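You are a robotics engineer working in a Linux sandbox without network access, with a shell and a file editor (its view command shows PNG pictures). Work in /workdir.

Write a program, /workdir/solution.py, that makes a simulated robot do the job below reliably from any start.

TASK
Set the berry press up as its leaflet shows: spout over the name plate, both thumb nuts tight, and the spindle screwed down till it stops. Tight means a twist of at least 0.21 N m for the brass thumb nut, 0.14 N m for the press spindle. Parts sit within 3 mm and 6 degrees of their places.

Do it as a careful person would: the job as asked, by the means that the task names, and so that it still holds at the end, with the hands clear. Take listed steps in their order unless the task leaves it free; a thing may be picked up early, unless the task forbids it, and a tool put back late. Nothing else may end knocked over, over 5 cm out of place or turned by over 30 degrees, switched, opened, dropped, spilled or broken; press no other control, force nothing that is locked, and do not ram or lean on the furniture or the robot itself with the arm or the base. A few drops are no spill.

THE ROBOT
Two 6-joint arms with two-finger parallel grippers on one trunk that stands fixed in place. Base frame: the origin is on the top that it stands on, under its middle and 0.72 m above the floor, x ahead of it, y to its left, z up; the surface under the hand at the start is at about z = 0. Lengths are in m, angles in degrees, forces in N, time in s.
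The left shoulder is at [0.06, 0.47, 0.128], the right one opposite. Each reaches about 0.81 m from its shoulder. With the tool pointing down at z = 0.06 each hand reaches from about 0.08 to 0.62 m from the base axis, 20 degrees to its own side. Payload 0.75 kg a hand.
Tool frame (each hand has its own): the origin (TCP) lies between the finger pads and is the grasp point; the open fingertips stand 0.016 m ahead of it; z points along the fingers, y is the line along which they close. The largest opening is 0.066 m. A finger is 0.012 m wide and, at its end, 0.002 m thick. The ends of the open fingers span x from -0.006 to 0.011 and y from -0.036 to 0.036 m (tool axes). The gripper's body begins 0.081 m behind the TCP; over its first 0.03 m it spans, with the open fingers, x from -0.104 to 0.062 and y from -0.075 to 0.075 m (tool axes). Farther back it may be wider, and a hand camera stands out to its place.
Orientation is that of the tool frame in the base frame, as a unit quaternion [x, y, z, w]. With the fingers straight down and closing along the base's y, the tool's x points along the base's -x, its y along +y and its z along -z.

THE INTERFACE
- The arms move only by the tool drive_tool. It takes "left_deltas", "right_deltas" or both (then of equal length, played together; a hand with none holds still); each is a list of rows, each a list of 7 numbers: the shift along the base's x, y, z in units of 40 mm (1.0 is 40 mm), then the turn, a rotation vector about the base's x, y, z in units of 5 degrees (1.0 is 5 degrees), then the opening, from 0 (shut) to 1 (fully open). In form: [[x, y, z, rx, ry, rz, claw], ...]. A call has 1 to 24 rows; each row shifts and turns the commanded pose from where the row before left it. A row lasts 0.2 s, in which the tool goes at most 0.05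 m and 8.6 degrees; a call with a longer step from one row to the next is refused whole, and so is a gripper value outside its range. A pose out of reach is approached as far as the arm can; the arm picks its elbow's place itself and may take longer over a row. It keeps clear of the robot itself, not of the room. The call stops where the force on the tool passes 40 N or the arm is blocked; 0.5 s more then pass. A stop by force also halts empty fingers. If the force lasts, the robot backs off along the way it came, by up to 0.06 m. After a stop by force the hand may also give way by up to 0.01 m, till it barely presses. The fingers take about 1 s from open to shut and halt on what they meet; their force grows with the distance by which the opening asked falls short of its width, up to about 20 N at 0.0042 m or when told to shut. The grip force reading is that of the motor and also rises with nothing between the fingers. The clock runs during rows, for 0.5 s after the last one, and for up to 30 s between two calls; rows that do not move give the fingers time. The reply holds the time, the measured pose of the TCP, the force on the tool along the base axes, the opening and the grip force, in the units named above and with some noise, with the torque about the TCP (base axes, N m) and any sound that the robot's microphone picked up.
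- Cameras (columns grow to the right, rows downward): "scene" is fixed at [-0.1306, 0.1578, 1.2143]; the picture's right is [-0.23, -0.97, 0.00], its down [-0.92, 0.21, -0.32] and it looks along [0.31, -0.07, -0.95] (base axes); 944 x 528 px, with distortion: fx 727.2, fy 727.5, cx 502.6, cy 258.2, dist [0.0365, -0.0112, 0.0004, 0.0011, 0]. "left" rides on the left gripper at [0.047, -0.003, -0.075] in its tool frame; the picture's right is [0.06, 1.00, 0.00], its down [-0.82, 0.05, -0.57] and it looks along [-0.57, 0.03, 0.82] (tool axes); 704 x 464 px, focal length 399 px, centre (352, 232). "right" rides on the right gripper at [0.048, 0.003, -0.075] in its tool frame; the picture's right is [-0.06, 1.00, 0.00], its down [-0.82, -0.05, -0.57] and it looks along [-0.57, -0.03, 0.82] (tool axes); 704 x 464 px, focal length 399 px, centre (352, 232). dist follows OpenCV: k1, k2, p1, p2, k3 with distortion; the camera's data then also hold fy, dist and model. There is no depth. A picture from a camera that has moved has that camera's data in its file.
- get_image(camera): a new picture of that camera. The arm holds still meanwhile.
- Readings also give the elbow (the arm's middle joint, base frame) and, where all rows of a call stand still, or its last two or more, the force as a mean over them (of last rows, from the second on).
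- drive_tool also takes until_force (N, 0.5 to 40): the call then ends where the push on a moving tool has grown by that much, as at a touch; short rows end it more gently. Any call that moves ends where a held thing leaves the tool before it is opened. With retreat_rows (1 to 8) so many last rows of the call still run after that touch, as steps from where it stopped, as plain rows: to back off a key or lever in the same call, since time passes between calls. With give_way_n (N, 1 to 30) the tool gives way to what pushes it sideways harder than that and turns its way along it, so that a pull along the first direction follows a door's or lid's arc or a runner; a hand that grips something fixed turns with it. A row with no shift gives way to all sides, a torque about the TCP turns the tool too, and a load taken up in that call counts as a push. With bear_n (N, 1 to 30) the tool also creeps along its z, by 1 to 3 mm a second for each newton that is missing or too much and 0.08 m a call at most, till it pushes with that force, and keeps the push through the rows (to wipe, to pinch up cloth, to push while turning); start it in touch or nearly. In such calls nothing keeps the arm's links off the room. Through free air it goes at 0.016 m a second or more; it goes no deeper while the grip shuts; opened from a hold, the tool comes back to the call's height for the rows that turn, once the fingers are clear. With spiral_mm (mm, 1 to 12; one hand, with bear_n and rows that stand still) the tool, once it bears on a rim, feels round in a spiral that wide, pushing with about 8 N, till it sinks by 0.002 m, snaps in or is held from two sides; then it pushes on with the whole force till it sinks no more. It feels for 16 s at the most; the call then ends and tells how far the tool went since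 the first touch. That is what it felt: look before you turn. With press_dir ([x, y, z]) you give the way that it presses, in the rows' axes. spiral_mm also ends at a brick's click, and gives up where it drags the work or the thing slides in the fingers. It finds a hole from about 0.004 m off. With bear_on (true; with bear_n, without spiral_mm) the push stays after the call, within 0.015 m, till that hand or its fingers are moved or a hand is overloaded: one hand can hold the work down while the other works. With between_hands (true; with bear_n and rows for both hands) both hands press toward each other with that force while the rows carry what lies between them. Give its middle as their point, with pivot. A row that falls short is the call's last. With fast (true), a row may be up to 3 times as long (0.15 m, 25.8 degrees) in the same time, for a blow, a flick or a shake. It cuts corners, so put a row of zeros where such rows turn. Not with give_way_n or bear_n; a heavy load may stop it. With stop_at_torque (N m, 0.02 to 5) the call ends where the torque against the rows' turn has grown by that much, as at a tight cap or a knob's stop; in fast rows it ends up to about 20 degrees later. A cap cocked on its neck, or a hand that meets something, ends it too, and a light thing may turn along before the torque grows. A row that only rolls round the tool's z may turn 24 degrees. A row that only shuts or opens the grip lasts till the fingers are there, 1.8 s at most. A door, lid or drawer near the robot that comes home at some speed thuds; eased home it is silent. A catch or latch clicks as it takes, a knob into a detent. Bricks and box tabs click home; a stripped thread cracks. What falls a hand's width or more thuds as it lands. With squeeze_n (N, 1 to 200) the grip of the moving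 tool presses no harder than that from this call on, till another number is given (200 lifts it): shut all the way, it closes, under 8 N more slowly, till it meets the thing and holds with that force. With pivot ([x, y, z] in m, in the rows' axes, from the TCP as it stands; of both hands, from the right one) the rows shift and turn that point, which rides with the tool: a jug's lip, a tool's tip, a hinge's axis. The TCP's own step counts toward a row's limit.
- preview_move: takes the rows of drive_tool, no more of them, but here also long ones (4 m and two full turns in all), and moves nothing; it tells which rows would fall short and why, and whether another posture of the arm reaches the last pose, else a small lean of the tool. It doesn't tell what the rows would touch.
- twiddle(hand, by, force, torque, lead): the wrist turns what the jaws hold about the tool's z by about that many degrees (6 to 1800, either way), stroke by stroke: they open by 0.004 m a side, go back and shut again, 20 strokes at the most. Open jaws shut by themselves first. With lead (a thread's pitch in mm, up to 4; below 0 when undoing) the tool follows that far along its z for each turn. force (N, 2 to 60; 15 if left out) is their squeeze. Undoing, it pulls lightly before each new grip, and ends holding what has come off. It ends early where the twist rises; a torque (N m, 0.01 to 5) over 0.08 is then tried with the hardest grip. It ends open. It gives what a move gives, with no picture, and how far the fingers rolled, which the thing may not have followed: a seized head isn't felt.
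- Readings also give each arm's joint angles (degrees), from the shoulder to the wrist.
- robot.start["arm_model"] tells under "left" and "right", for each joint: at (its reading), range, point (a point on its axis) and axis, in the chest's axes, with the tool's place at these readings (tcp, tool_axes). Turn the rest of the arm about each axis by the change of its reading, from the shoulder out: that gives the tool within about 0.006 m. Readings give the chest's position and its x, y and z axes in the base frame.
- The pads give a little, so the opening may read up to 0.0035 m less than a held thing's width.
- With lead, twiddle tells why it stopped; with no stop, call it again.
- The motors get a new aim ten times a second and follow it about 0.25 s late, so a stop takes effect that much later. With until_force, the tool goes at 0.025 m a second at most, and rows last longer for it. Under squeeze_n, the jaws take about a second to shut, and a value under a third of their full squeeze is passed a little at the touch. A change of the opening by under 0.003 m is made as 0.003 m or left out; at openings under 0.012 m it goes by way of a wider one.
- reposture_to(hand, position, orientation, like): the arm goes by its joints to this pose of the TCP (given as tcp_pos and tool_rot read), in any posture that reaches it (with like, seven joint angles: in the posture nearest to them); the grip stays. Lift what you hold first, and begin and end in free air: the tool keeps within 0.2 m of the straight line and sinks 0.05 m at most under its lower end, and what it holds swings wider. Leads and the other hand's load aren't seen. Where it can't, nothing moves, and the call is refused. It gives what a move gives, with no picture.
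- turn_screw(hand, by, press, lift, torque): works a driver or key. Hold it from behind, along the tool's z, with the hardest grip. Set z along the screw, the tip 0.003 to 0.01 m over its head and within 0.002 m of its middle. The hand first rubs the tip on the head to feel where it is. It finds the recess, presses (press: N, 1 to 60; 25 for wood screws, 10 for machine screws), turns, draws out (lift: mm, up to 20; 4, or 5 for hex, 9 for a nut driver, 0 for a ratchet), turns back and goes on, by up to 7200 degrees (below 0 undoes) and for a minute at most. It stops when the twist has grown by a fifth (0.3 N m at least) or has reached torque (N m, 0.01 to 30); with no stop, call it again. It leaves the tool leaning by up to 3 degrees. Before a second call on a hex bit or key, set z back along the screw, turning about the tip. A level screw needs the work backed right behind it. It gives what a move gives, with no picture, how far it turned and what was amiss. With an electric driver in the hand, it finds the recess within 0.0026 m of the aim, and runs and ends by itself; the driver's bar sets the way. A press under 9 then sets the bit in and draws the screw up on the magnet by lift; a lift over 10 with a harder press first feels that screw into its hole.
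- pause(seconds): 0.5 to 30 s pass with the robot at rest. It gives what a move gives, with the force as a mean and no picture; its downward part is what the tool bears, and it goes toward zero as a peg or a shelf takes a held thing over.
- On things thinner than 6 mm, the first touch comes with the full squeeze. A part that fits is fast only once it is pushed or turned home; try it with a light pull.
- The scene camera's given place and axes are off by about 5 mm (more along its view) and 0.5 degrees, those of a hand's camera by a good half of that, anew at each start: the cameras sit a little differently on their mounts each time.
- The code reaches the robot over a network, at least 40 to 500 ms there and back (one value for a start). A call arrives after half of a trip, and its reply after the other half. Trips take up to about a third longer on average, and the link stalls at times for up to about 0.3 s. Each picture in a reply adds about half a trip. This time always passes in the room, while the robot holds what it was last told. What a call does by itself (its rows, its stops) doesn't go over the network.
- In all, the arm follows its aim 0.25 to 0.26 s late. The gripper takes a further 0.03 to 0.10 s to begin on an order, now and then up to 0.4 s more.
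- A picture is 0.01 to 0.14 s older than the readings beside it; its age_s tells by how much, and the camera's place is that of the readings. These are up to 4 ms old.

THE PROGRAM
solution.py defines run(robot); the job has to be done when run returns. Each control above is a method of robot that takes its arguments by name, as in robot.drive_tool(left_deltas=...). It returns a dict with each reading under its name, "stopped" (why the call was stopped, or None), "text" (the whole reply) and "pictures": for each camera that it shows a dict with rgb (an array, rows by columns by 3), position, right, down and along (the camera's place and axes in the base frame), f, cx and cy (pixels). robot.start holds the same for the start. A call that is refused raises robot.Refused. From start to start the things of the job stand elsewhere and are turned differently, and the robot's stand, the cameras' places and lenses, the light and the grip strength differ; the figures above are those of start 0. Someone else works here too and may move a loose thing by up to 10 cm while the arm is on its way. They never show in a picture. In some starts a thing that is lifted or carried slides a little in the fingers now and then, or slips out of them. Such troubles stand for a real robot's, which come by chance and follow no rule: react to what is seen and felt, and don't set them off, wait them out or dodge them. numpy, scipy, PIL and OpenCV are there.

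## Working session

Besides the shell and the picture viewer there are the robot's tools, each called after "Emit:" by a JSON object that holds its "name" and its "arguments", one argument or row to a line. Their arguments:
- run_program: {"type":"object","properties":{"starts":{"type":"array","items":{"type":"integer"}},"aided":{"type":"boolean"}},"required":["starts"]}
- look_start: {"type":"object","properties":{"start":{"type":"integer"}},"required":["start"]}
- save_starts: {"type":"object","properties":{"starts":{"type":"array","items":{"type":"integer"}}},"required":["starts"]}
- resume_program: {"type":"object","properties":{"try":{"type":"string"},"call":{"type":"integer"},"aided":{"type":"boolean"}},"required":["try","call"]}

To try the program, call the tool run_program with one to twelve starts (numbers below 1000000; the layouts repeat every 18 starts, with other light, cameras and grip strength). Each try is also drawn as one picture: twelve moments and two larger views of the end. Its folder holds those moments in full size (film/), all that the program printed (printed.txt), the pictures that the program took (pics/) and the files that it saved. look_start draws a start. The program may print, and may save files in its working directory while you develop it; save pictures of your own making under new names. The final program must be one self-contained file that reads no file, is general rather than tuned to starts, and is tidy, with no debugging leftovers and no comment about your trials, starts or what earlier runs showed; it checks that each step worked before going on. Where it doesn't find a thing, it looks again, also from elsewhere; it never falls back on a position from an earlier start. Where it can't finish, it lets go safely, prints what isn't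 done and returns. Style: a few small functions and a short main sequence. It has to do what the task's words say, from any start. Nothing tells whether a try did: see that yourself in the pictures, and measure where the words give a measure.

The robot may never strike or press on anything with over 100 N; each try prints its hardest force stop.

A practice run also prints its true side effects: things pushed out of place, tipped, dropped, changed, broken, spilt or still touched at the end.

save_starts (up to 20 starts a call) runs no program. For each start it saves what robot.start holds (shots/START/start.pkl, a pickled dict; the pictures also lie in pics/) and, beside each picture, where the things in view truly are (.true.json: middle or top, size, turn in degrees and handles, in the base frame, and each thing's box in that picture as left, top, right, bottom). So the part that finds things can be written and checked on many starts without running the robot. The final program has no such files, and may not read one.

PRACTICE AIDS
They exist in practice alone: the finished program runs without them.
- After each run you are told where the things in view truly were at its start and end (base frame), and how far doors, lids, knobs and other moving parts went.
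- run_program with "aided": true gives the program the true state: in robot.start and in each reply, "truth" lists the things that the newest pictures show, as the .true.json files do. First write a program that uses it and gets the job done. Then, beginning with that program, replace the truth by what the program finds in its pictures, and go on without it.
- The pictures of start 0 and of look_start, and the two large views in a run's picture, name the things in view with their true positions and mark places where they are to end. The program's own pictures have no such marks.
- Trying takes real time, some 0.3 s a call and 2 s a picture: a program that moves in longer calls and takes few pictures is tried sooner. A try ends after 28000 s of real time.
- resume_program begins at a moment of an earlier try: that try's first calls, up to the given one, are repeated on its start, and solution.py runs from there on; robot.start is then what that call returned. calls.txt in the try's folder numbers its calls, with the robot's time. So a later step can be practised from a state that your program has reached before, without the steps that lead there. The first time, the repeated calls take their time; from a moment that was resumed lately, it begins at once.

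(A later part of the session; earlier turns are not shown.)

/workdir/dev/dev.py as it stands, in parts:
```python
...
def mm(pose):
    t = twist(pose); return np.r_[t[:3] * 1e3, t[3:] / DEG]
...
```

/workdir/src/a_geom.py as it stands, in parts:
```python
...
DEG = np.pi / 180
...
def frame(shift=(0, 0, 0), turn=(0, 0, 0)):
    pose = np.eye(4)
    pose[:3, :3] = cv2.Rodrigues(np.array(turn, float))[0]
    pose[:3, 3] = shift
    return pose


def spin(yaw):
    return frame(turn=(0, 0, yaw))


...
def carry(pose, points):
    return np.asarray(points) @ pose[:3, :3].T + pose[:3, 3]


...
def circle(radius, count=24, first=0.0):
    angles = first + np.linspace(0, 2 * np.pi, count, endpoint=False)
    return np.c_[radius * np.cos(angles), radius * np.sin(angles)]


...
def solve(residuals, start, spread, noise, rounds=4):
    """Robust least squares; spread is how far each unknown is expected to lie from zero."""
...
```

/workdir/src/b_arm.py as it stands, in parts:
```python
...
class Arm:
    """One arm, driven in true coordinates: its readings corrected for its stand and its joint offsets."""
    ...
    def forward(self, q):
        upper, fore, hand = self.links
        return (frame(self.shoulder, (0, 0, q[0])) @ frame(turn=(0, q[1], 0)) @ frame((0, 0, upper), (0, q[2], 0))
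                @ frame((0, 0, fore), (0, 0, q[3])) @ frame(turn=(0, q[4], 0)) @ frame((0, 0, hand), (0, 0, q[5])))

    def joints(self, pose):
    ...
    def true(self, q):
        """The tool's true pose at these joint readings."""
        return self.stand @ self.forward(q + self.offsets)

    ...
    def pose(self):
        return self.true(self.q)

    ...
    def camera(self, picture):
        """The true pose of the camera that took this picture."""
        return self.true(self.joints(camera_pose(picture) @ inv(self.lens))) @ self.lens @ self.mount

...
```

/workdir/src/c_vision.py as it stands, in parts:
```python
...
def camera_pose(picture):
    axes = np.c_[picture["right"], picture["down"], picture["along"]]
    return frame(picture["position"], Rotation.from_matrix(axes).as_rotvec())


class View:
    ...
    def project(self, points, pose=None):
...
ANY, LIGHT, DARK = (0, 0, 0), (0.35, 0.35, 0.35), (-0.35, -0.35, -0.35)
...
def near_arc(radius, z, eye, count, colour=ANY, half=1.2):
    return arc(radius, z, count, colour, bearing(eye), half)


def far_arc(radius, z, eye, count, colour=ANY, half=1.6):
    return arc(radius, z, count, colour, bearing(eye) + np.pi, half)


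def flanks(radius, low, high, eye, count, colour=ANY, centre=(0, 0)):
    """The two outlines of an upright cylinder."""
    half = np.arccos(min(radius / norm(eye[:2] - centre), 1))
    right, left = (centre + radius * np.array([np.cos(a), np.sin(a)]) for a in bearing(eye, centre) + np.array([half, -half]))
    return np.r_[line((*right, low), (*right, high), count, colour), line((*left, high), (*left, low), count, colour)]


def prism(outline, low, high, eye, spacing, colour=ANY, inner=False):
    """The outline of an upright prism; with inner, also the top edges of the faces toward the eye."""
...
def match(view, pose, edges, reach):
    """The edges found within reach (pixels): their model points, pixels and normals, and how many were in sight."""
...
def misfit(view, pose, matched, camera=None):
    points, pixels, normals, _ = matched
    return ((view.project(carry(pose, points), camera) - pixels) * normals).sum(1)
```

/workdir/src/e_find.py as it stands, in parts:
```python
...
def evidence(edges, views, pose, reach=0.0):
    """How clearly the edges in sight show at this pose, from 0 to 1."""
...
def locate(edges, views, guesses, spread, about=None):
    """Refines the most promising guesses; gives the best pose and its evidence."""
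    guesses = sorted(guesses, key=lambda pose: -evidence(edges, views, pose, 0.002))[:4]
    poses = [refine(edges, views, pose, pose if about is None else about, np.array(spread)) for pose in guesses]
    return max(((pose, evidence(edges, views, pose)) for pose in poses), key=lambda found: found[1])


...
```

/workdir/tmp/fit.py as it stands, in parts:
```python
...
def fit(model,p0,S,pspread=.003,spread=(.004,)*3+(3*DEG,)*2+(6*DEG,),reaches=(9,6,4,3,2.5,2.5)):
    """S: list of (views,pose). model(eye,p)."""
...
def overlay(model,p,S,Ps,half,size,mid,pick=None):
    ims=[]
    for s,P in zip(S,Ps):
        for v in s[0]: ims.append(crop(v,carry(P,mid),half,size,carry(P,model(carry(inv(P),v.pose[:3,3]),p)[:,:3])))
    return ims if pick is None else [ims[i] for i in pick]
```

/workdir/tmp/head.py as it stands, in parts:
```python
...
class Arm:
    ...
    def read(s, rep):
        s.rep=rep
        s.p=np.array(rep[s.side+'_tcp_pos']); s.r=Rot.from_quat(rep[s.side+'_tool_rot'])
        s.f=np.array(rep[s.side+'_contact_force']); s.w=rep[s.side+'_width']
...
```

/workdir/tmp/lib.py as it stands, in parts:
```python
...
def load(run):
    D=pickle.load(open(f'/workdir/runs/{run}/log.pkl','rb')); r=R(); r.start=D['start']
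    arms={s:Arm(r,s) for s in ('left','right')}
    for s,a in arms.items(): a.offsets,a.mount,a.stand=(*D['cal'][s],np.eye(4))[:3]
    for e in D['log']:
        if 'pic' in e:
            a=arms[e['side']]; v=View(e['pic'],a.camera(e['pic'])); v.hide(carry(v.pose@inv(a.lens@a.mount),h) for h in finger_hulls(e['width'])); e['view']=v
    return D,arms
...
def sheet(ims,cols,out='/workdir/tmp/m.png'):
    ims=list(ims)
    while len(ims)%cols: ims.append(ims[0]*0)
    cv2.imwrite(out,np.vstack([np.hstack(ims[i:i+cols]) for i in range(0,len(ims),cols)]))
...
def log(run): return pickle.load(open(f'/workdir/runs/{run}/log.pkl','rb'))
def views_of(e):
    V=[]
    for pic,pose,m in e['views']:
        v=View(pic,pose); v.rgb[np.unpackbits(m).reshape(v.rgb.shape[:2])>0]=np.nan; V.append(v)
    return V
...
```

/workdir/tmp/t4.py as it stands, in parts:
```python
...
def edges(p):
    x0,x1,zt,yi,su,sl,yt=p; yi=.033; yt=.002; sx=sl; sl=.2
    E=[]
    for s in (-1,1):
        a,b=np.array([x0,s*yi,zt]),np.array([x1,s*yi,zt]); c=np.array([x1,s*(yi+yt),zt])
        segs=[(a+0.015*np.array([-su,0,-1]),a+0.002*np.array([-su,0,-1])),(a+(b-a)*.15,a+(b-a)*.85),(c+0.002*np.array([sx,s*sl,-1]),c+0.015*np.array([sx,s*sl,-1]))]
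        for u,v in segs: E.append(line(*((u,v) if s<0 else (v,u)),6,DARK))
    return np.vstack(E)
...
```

View /workdir/tmp/m.png

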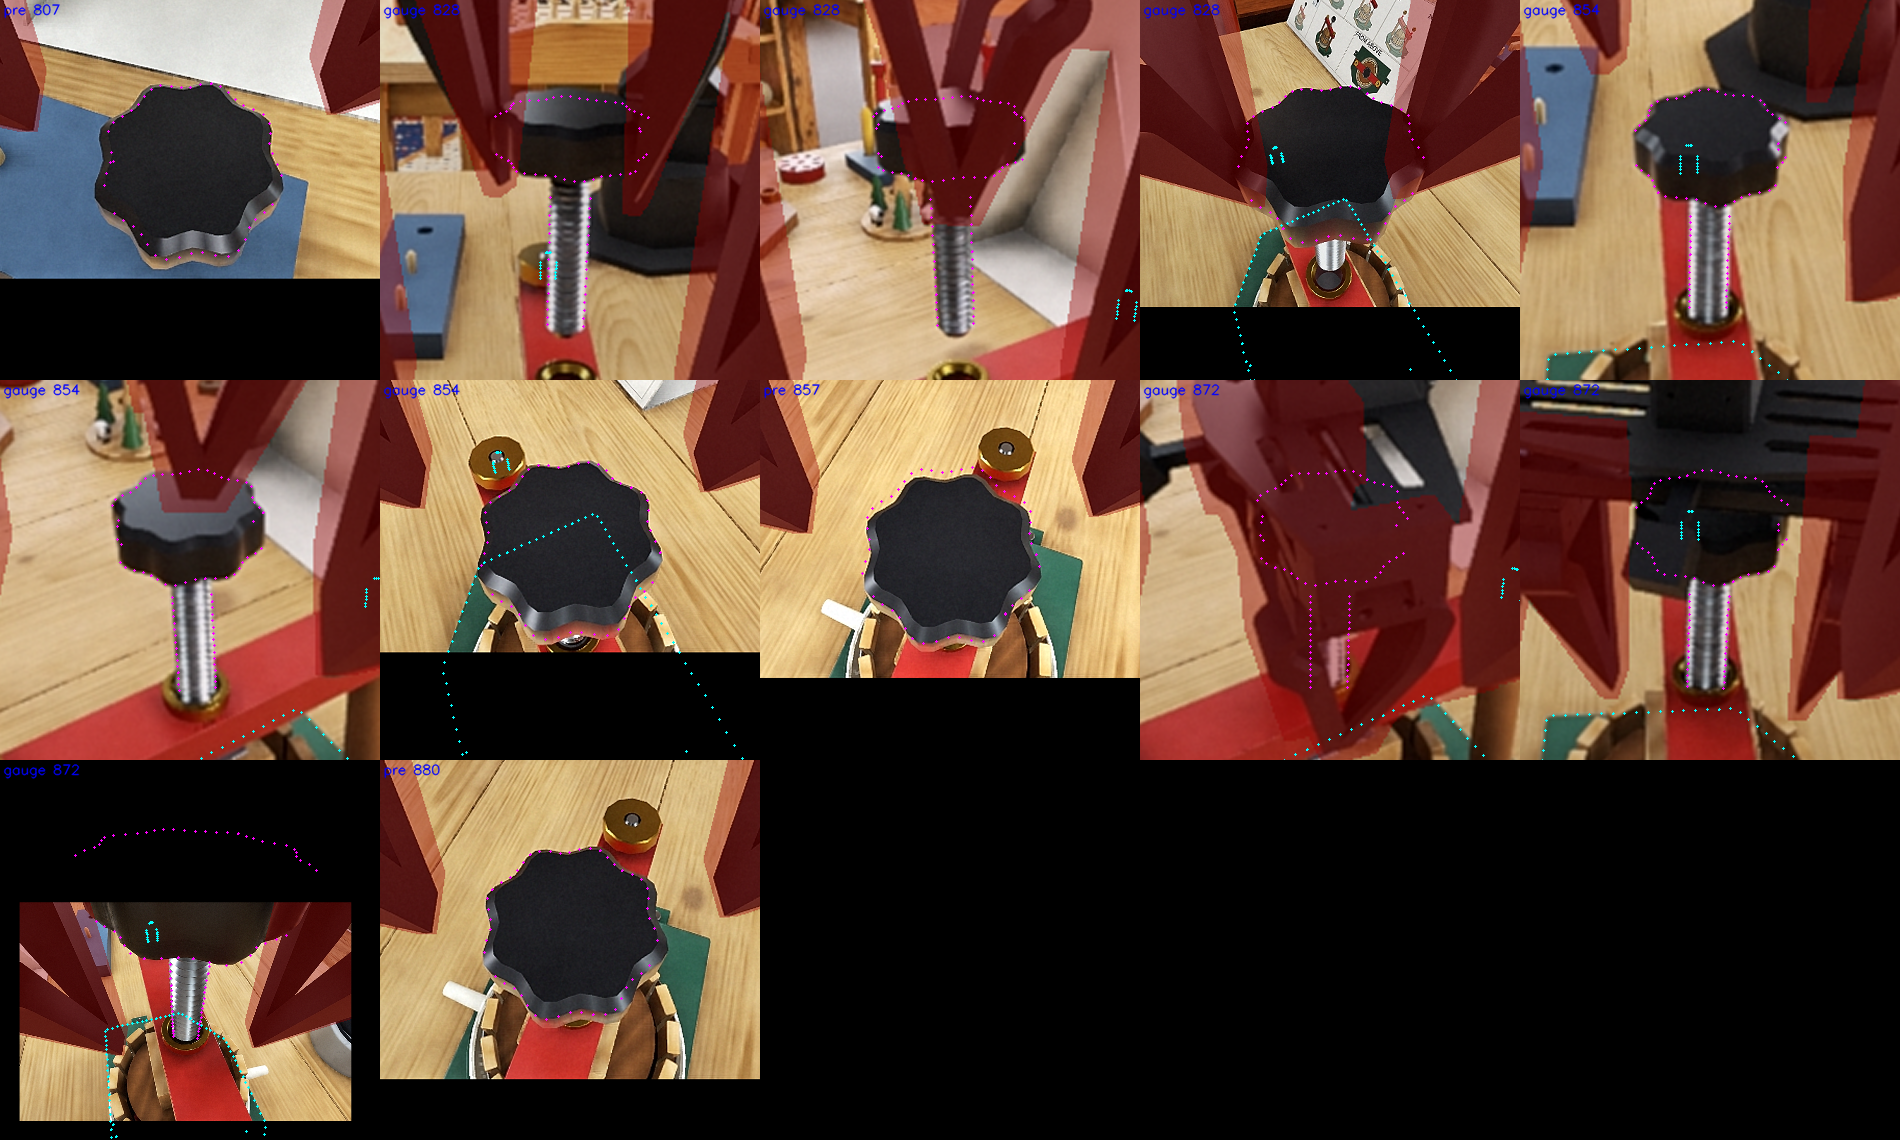

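```bash
cd /workdir && cat > tmp/t15.py <<'EOF'
exec(open('/workdir/tmp/fit.py').read())
L=log('025_start0')
def sp(eye,p):
    R,A,lo,hi,r,Rt,ht,tip,rt=p
    wave=A*np.cos(8*np.linspace(0,2*np.pi,48,endpoint=False))
    body=prism(circle(R+wave,48),lo,hi,eye,1,DARK,True); top=prism(circle(Rt+wave,48),ht,ht,eye,1,DARK)
    body[body[:,2]==lo,6:]=0
    near=lambda E:E[:,:2]@eye[:2]/norm(eye[:2])/norm(E[:,:2],axis=1)
    side=eye[2]<0.07+1.2*norm(eye[:2])
    keep=(abs(near(body))>.35)|(body[:,2]!=lo)
    return np.r_[body[(near(body)>-.5)&keep],top[near(top)<-.5],flanks(r,.012,.045,eye,12*side),near_arc(rt,tip,eye,6*(side and eye[2]<.13),ANY,.9)]
p0=[.0236,.00165,.0725,.083,.0068,.0215,.086,0.,.005]
S=[]
for i in (22,23,24,26,27,29):
    V=views_of(L[i]); P=L[i]['pose']
    G=[frame((x,y,z))@P@spin(a*DEG) for x in (-.002,0,.002) for y in (-.002,0,.002) for z in (-.003,0,.003) for a in (0,-6,6)]
    Q,c=locate(lambda e:sp(e,p0),V,G,(.002,.002,.002,.01,.01,.1)); print(i,mm(inv(P)@Q),round(c,2)); S.append((V,Q))
p,Ps=fit(sp,p0,S,.001,spread=(.002,.002,.002,.01,.01,.1),reaches=(6,4,3,2.5,2.5))
base=L[1]['base']
for P,s in zip(Ps,S): print(mm(inv(base)@P),mm(inv(s[1])@P),round(evidence(lambda e:sp(e,p),s[0],P),2))
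sheet(overlay(sp,p,S,Ps,.052,480,(0,0,.055),[0,4,6,7,9,10,11,1]),4)
EOF
python3 tmp/t15.py
```

```text
22 [-3.8 -0.1  6.1 -0.  -0.1 -0.6] 0.9
23 [-0.9 -1.1  2.  -0.6 -0.8 -0.2] 0.77
24 [ 0.3 -0.1  1.1 -0.  -1.   0. ] 0.76
26 [-0.3  0.6  1.4 -0.2 -0.2  0.7] 0.85
27 [-2.1 -0.7  0.8  0.   0.5  2. ] 0.88
29 [-3.2 -2.   7.3  0.   0.2  0.1] 0.89Traceback (most recent call last):
  File "/workdir/tmp/t15.py", line 18, in <module>
    p,Ps=fit(sp,p0,S,.001,spread=(.002,.002,.002,.01,.01,.1),reaches=(6,4,3,2.5,2.5))
         ~~~^^^^^^^^^^^^^^^^^^^^^^^^^^^^^^^^^^^^^^^^^^^^^^^^^^^^^^^^^^^^^^^^^^^^^^^^^
  File "<string>", line 14, in fit
  File "/workdir/solution.py", line 85, in solve
    r = residuals(x) / noise
        ~~~~~~~~~^^^
  File "<string>", line 13, in res
IndexError: index 64 is out of bounds for axis 0 with size 64
```

View /workdir/tmp/m.png

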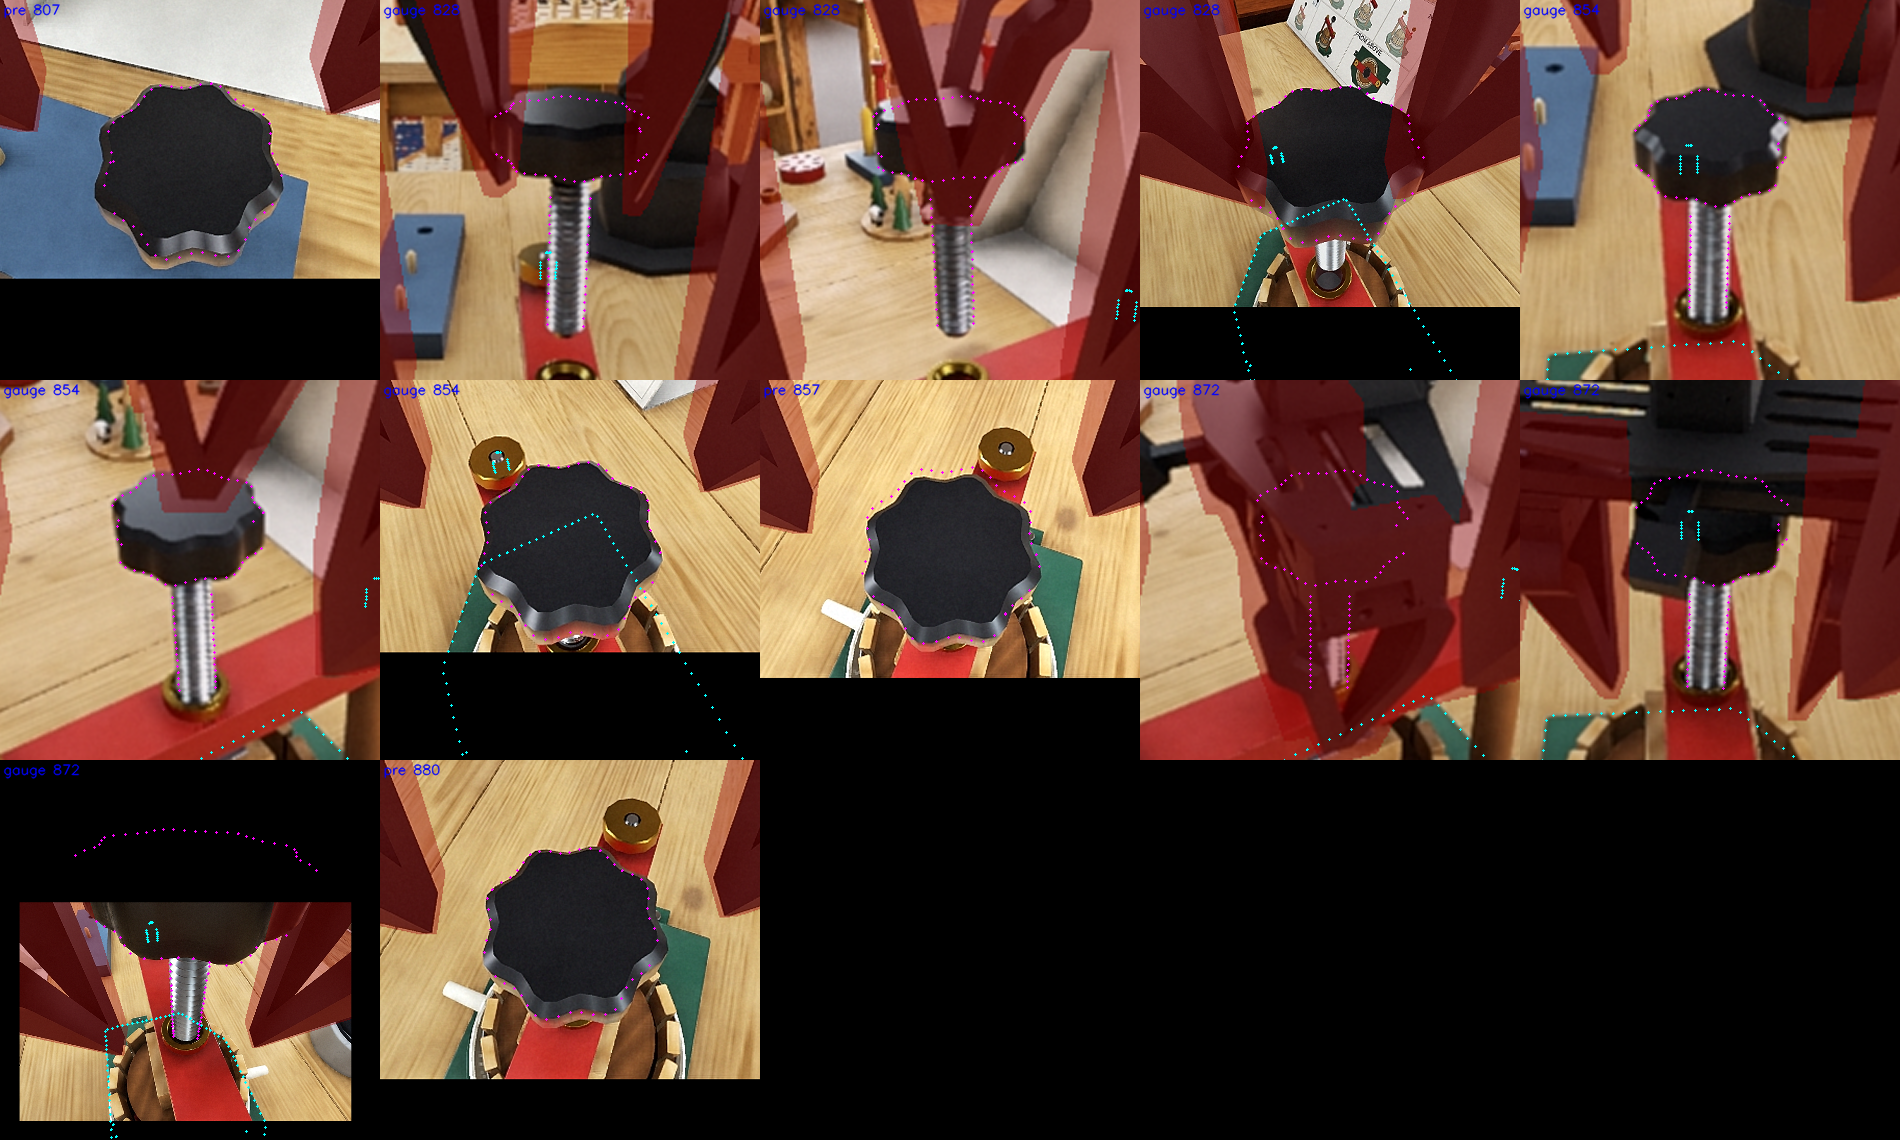

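```bash
cd /workdir && python3 - <<'EOF'
s=open('tmp/t15.py').read()
a=s.index('def sp'); b=s.index('p0=')
s=s[:a]+'''def lobed(edges,A):
    a=np.arctan2(edges[:,1],edges[:,0]); out=np.c_[np.cos(a),np.sin(a)]; r=norm(edges[:,:2],axis=1)
    edges[:,:2]+=A*np.cos(8*a)[:,None]*out; edges[:,3:5]-=(8*A*np.sin(8*a)/r)[:,None]*out
    return edges
def sp(eye,p):
    R,A,lo,hi,r,Rt,ht,tip,rt=p
    side=eye[2]<0.07+1.2*norm(eye[:2])
    knob=np.r_[near_arc(R,lo,eye,20,ANY,1.1),near_arc(R,hi,eye,28,DARK,1.9),far_arc(Rt,ht,eye,20,DARK,1.1)]
    return np.r_[lobed(knob,A),flanks(r,.012,.045,eye,12*side),near_arc(rt,tip,eye,6*(side and eye[2]<.14),ANY,.9)]
'''+s[b:]
open('tmp/t15.py','w').write(s)
EOF
python3 tmp/t15.py
```

```text
22 [-3.6  0.   5.7  0.1 -0.1 -0.7] 0.85
23 [-0.2 -0.6  1.9 -0.3 -1.3 -0. ] 0.78
24 [ 0.5 -0.2  1.1 -0.1 -1.3 -0.2] 0.72
26 [-0.5  0.1  1.4 -0.7 -0.   0.5] 0.76
27 [-2.  -0.6  0.4  0.   0.4  1.9] 0.87
29 [-3.2 -2.3  7.  -0.1  0.3  0.1] 0.88
dims [24.34  1.51 71.89 82.41  6.92 21.44 85.71  0.    5.  ] n 621 inl 0.76
[  93.  -424.1    5.5    0.     0.2   -3.9] [ 1.   0.5 -1.5  0.   0.2  0.1] 0.84
[  1.7   2.9 188.5  -0.5  -1.3  44.2] [ 0.4  0.4 -0.7 -0.1  0.6  0. ] 0.76
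[  0.9  -0.3 178.5  -0.8  -0.8  44.6] [-0.3  0.  -0.  -0.1  0.9  0.5] 0.75
[ -0.3  -0.9 152.9  -0.6  -0.1  92.1] [ 1.  -0.1  0.4  0.3 -0.4  0.7] 0.81
[ -2.3  -5.6 146.6  -0.8   1.   91.8] [ 0.1  0.4 -2.   0.1  0.8 -0.2] 0.9
[ -0.7  -2.1 147.2  -0.9   0.2  91.7] [ 0.6  0.2 -2.3 -0.2  0.5  0.1] 0.88
```

View /workdir/tmp/m.png

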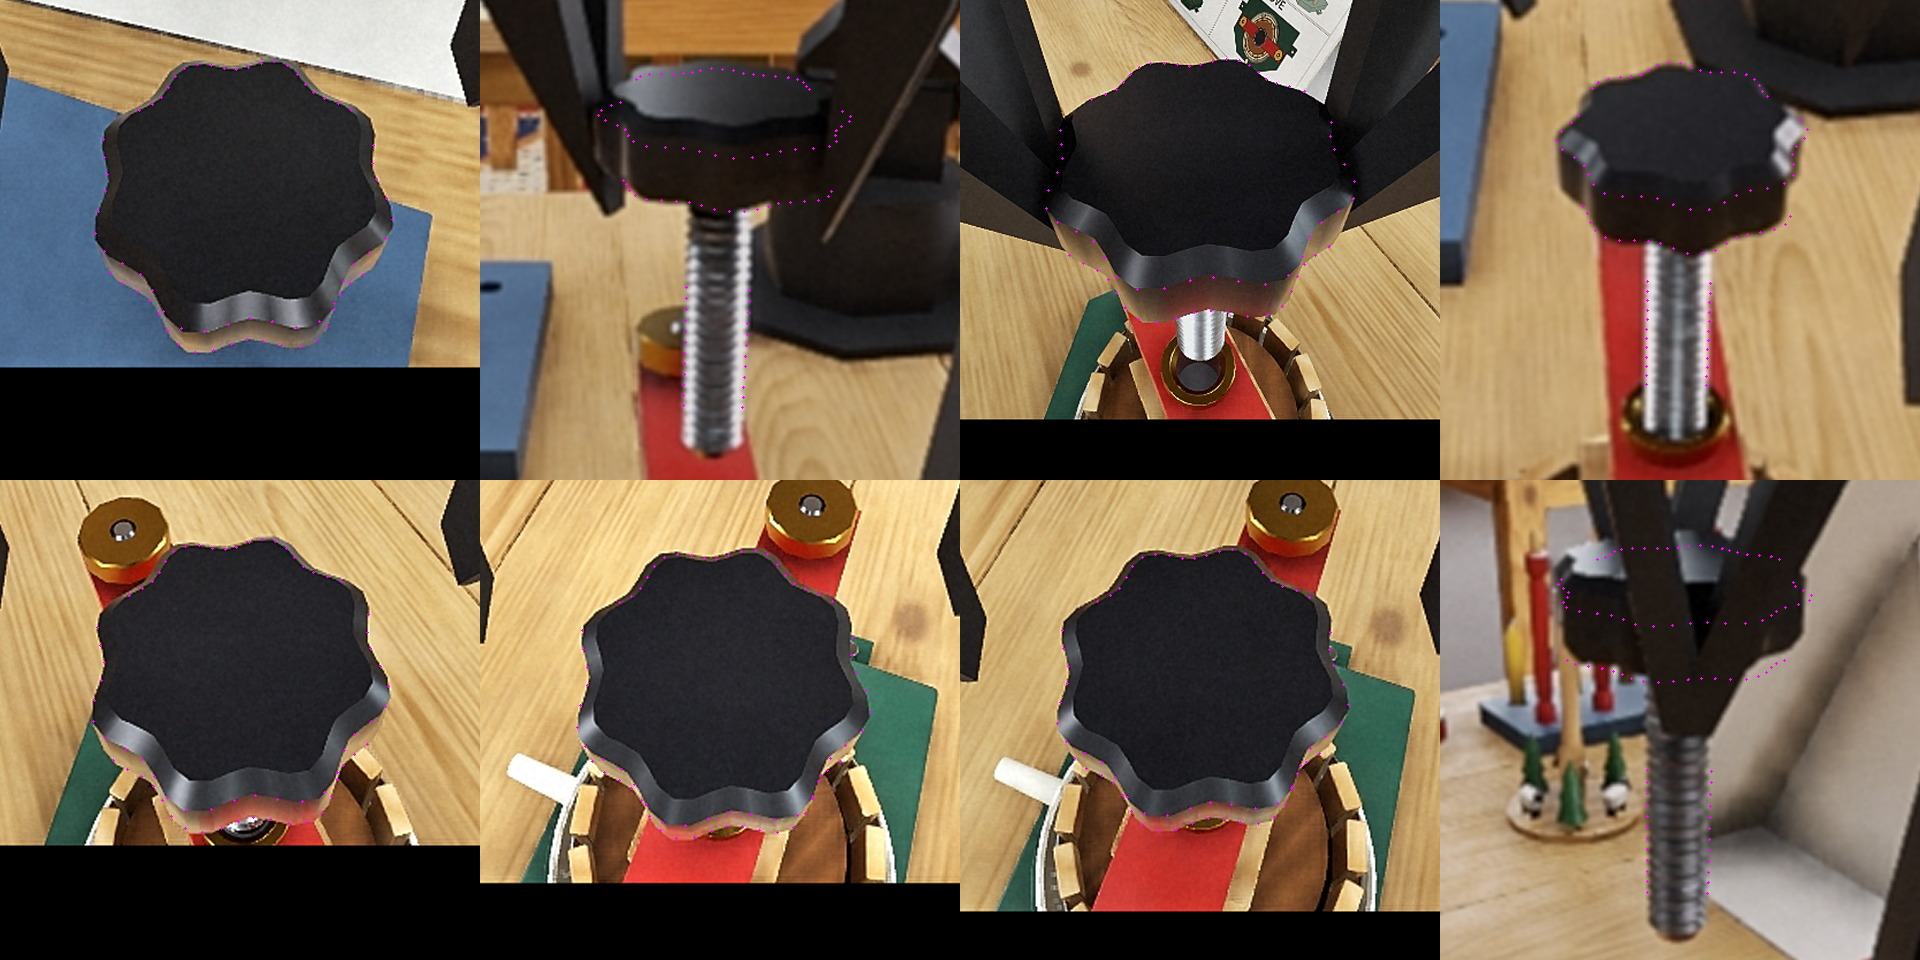

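```bash
cd /workdir && cat > tmp/t16.py <<'EOF'
exec(open('/workdir/tmp/fit.py').read())
L=log('025_start0'); base=L[1]['base']; Y=log('022_start0')[17]['pose']
st=pickle.load(open('/workdir/runs/025_start0/state854.pkl','rb')); a=Arm.__new__(Arm); a.__dict__.update(st['arms'][1])
ims=[]
for i in (27,29):
    v=views_of(L[i])[0]; q=a.joints(camera_pose(v.picture)@inv(a.lens)); print(q/DEG, v.picture.get('age_s'), mm(a.forward(q)@a.lens@inv(camera_pose(v.picture))), mm(inv(base)@v.pose))
    im=np.ascontiguousarray(v.picture['rgb'][...,::-1])
    for P,E in ((base,base_edges),(Y,yoke_edges)):
        for u in v.project(carry(P,E(carry(inv(P),v.pose[:3,3]))[:,:3])): cv2.circle(im,tuple(u.round().astype(int)),1,(255,255,0),-1)
    ims.append(im[::-1,::-1])
sheet(ims,2)
EOF
python3 tmp/t16.py; sed -n 853,868p runs/025_start0/calls.txt | cut -c1-200
```

```text
[ 67.1069  43.6654  21.6502   3.7587 111.5052 -41.0349] 0.041 [ 0. -0. -0.  0. -0.  0.] [  13.3  -44.7  343.    29.1 -162.1  -52.2]
[ 67.2315  42.2209  25.7062   2.4896 108.7817 -40.6795] 0.039 [ 0.  0.  0.  0. -0. -0.] [  14.2  -45.2  336.2   28.7 -163.5  -52. ]
853 1639.0 s get_image
854 1639.1 s get_image
855 1643.0 s drive_tool
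856 1644.0 s drive_tool
857 1644.1 s get_image
858 1645.4 s drive_tool
859 1646.4 s drive_tool
860 1647.5 s drive_tool
861 1648.5 s drive_tool
862 1649.5 s drive_tool
863 1650.5 s drive_tool
864 1651.5 s drive_tool
865 1652.4 s drive_tool
866 1653.4 s drive_tool
867 1722.0 s twiddle
868 1723.0 s drive_tool
```

View /workdir/tmp/m.png

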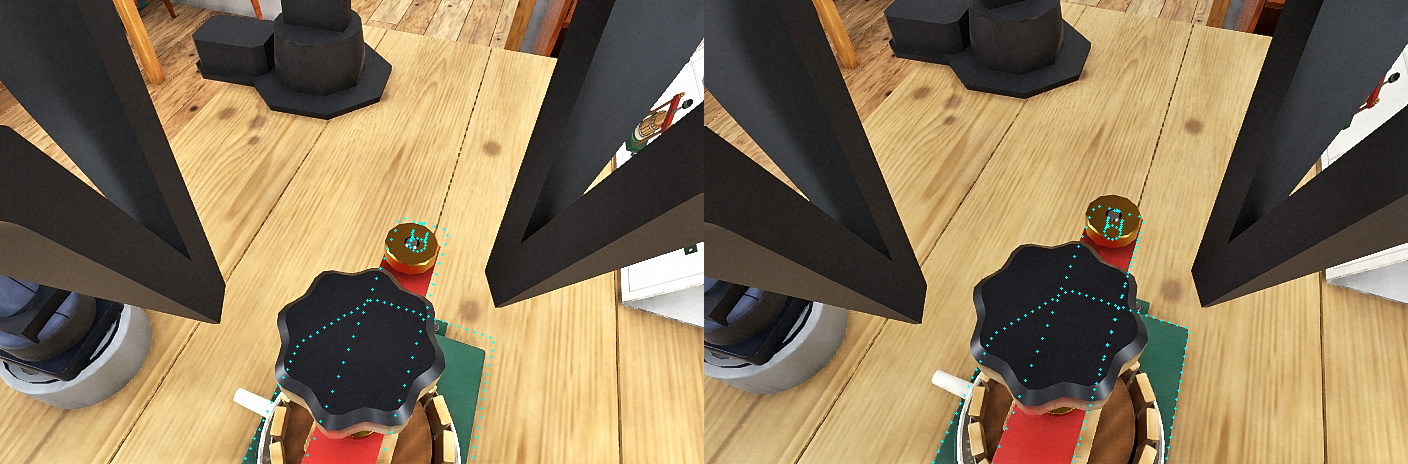

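```bash
cd /workdir && cat > tmp/t17.py <<'EOF'
exec(open('/workdir/tmp/fit.py').read())
L=log('025_start0'); base=L[1]['base']; Y=log('022_start0')[17]['pose']
st=pickle.load(open('/workdir/runs/025_start0/state854.pkl','rb')); A=[]
for d in st['arms']: a=Arm.__new__(Arm); a.__dict__.update(d); A.append(a)
sp=np.array([.2,.3,.3,.7,.7,.7])*DEG
for i,e in enumerate(L):
  for v in views_of(e):
    C=camera_pose(v.picture)
    qs=[a.joints(C@inv(a.lens)) for a in A]; k=int(np.argmin([norm(a.camera(v.picture)-v.pose) for a in A])); a=A[k]; q=qs[k]
    cam=lambda x:a.true(q+x)@a.lens@a.mount
    x=np.zeros(6)
    for reach in (14,9,5,3,2.5):
        v.pose=cam(x); M=[(P,match(v,P,E(carry(inv(P),v.pose[:3,3])),reach)) for P,E in ((base,base_edges),(Y,yoke_edges))]
        res=lambda x:np.concatenate([misfit(v,P,m,cam(x)) for P,m in M]); x=solve(res,x,sp,reach/3,3)
    d=inv(a.true(q))@a.true(q+x); T=a.true(q)
    if e['tag']=='pre' or norm(d[:3,3])>.0022 or norm(T[:2,3]-e['pose'][:2,3])<.03: print(e['n'],e['tag'],a.side[0],'lean',round((q+a.offsets)[[1,2,4]].sum()/DEG-180,1),'q6',round(q[5]/DEG),'dq',(x/DEG).round(1),'tcp',mm(d)[:3],(abs(res(x))<1).sum())
EOF
python3 tmp/t17.py
```

```text
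565 pre r lean -7.2 q6 -76 dq [0.3 0.2 0.4 0.3 0.  0.2] tcp [0.4 3.5 2.5] 76
582 gauge r lean -17.0 q6 18 dq [-0.  -0.  -0.  -0.1 -0.3 -0. ] tcp [-1.3  0.1 -0.2] 34
589 gauge r lean -16.8 q6 34 dq [ 0.   0.1  0.  -0.2 -0.4 -0.1] tcp [-1.3  0.3  0.7] 29
610 gauge r lean -11.9 q6 -55 dq [-0.   0.2  0.1  0.  -0.2  0.2] tcp [ 0.5 -1.   1.9] 92
613 pre l lean -0.6 q6 -2 dq [-0.1  0.4 -0.6  0.3  0.4 -0.1] tcp [-1.1 -0.1  0.5] 105
624 gauge l lean -0.5 q6 172 dq [ 0.1  0.1 -0.  -0.1 -0.1  0.3] tcp [ 0.5 -0.   0.6] 32
629 pre l lean -0.7 q6 0 dq [-0.2  0.4 -0.6  0.3  0.5 -0.1] tcp [-0.9 -0.4  0. ] 123
640 gauge r lean -15.2 q6 49 dq [-0.4 -0.  -0.1  0.2 -0.2 -0.4] tcp [-2.2 -1.   0.1] 101
640 gauge r lean -12.6 q6 -55 dq [-0.2  0.3  0.1  0.3 -0.2  0.2] tcp [ 0.7 -1.4  2.5] 90
640 gauge l lean 0.4 q6 3 dq [-0.   0.5 -0.6  0.2  0.4 -0.1] tcp [-1.   0.5  0.6] 88
644 pre l lean -0.9 q6 6 dq [ 0.   0.4 -0.6  0.1  0.5  0.1] tcp [-0.8  0.7 -0.2] 125
657 gauge r lean -13.7 q6 -56 dq [-0.1  0.3  0.1  0.2 -0.2  0.2] tcp [ 0.7 -1.2  2.5] 82
657 gauge r lean -14.5 q6 50 dq [-0.3  0.  -0.1  0.1 -0.2 -0.4] tcp [-2.  -0.9  0.3] 92
657 gauge l lean -1.2 q6 155 dq [ 0.2  0.2 -0.2 -0.3  0.   0.4] tcp [ 0.9 -0.   0.8] 33
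662 pre l lean 0.9 q6 -11 dq [-0.   0.4 -0.5  0.1  0.3 -0.2] tcp [-1.2 -0.1  0.5] 89
673 gauge l lean -0.3 q6 -30 dq [-0.1  0.2 -0.1  0.1 -0.1 -0.1] tcp [-0.7 -0.7  1. ] 50
692 pre r lean -19.2 q6 13 dq [0. 0. 0. 0. 0. 0.] tcp [ 0. -0.  0.] 0
707 gauge r lean -17.5 q6 -29 dq [-0.  -0.2  0.5  0.1 -0.4 -0.2] tcp [1.3 0.3 0.9] 83
715 gauge l lean -19.2 q6 44 dq [ 0.2 -0.1 -0.2 -0.1  0.4  0.2] tcp [ 1.   0.2 -2.5] 66
715 gauge r lean -16.7 q6 -31 dq [-0.  -0.2  0.6  0.2 -0.5 -0.3] tcp [1.  0.5 1.3] 87
740 pre r lean 0.1 q6 9 dq [ 0.1 -0.1  0.5 -0.1 -0.4  0.1] tcp [0.2 0.4 1.8] 117
750 gauge r lean 1.6 q6 145 dq [ 0.   0.   0.1  0.2 -0.  -0.1] tcp [ 0.  -0.9  0.8] 30
755 pre r lean 0.1 q6 -10 dq [ 0.1  0.1  0.2 -0.1 -0.2  0.1] tcp [-0.3  0.2  1.5] 124
768 gauge r lean 0.3 q6 144 dq [ 0.1  0.3 -0.2  0.1  0.3  0.1] tcp [ 0.7 -0.7  0.9] 41
773 pre r lean 0.5 q6 11 dq [ 0.  -0.1  0.3 -0.  -0.3 -0. ] tcp [0.1 0.2 1.3] 98
788 gauge r lean 0.3 q6 68 dq [-0.   0.2  0.5 -0.4 -0.6 -0.3] tcp [-1.4 -0.3  3.7] 42
807 pre r lean -7.0 q6 -12 dq [0. 0. 0. 0. 0. 0.] tcp [-0.  0.  0.] 0
822 gauge r lean -7.6 q6 6 dq [-0.2 -0.2 -0.1  0.2  0.2 -0.2] tcp [ 0.3 -1.3 -2.3] 38
828 gauge r lean -7.6 q6 5 dq [-0.2 -0.1 -0.   0.3  0.  -0.2] tcp [ 0.1 -0.9 -0.9] 35
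843 gauge r lean -9.2 q6 4 dq [-0.3 -0.1 -0.1  0.4  0.1 -0.3] tcp [ 0.2 -1.4 -0.9] 27
854 gauge l lean -13.9 q6 -52 dq [-0.8  0.1  0.7  1.1 -0.3 -0.9] tcp [ 2.  -2.3  2.2] 105
854 gauge r lean -9.1 q6 4 dq [-0.3  0.1  0.   0.3 -0.1  0.1] tcp [-0.5 -1.1  0.6] 30
857 pre r lean 0.0 q6 -41 dq [-0.2 -0.5 -0.2 -0.3  0.5  0.4] tcp [ 3.4  0.  -4.7] 34
872 gauge l lean -13.5 q6 48 dq [ 0.   0.2  0.2 -0.  -0.3 -0.1] tcp [0.2 1.2 2.2] 107
872 gauge r lean 2.1 q6 175 dq [-0.3 -0.  -0.   0.6 -0.  -0.4] tcp [ 0.2  0.1 -0.5] 40
880 pre r lean -0.1 q6 -41 dq [-0.2 -0.   0.1  0.2 -0.1 -0.1] tcp [ 0.5 -1.   0.1] 63
889 gauge r lean -0.7 q6 175 dq [-0.3  0.1 -0.   0.6 -0.  -0.5] tcp [0.4 0.6 0.6] 46
895 pre r lean 3.9 q6 -31 dq [-0.3 -0.9 -0.4 -0.4  0.8 -0.2] tcp [ 6.  -0.5 -9.5] 51
907 gauge l lean -13.5 q6 51 dq [ 0.3  0.3  0.  -0.3 -0.1  0.2] tcp [0.6 1.8 1.9] 102
907 gauge r lean -0.1 q6 173 dq [-0.3  0.   0.   0.5  0.5 -0.1] tcp [-1.9  0.8  0.3] 28
915 pre r lean 4.3 q6 -24 dq [-0.3  0.1  0.   0.3 -0.1 -0.2] tcp [ 0.1 -1.3  0.5] 42
930 gauge l lean -13.3 q6 51 dq [ 0.3  0.3  0.  -0.3 -0.1  0.4] tcp [1.  1.8 1.3] 93
930 gauge r lean 3.9 q6 167 dq [-0.2  0.  -0.   0.4 -0.  -0.4] tcp [ 0.3  0.1 -0.1] 30
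939 pre r lean 5.1 q6 -78 dq [-0.2  0.  -0.   0.4 -0.2 -0.1] tcp [ 0.1 -0.7  0. ] 56
954 gauge l lean -12.2 q6 51 dq [ 0.3  0.4  0.1 -0.4 -0.2  0.2] tcp [0.9 2.4 2.4] 77
954 gauge r lean 5.7 q6 -6 dq [-0.3  0.1 -0.1  0.4 -0.1 -0.3] tcp [-0.4 -1.   0.1] 37
```

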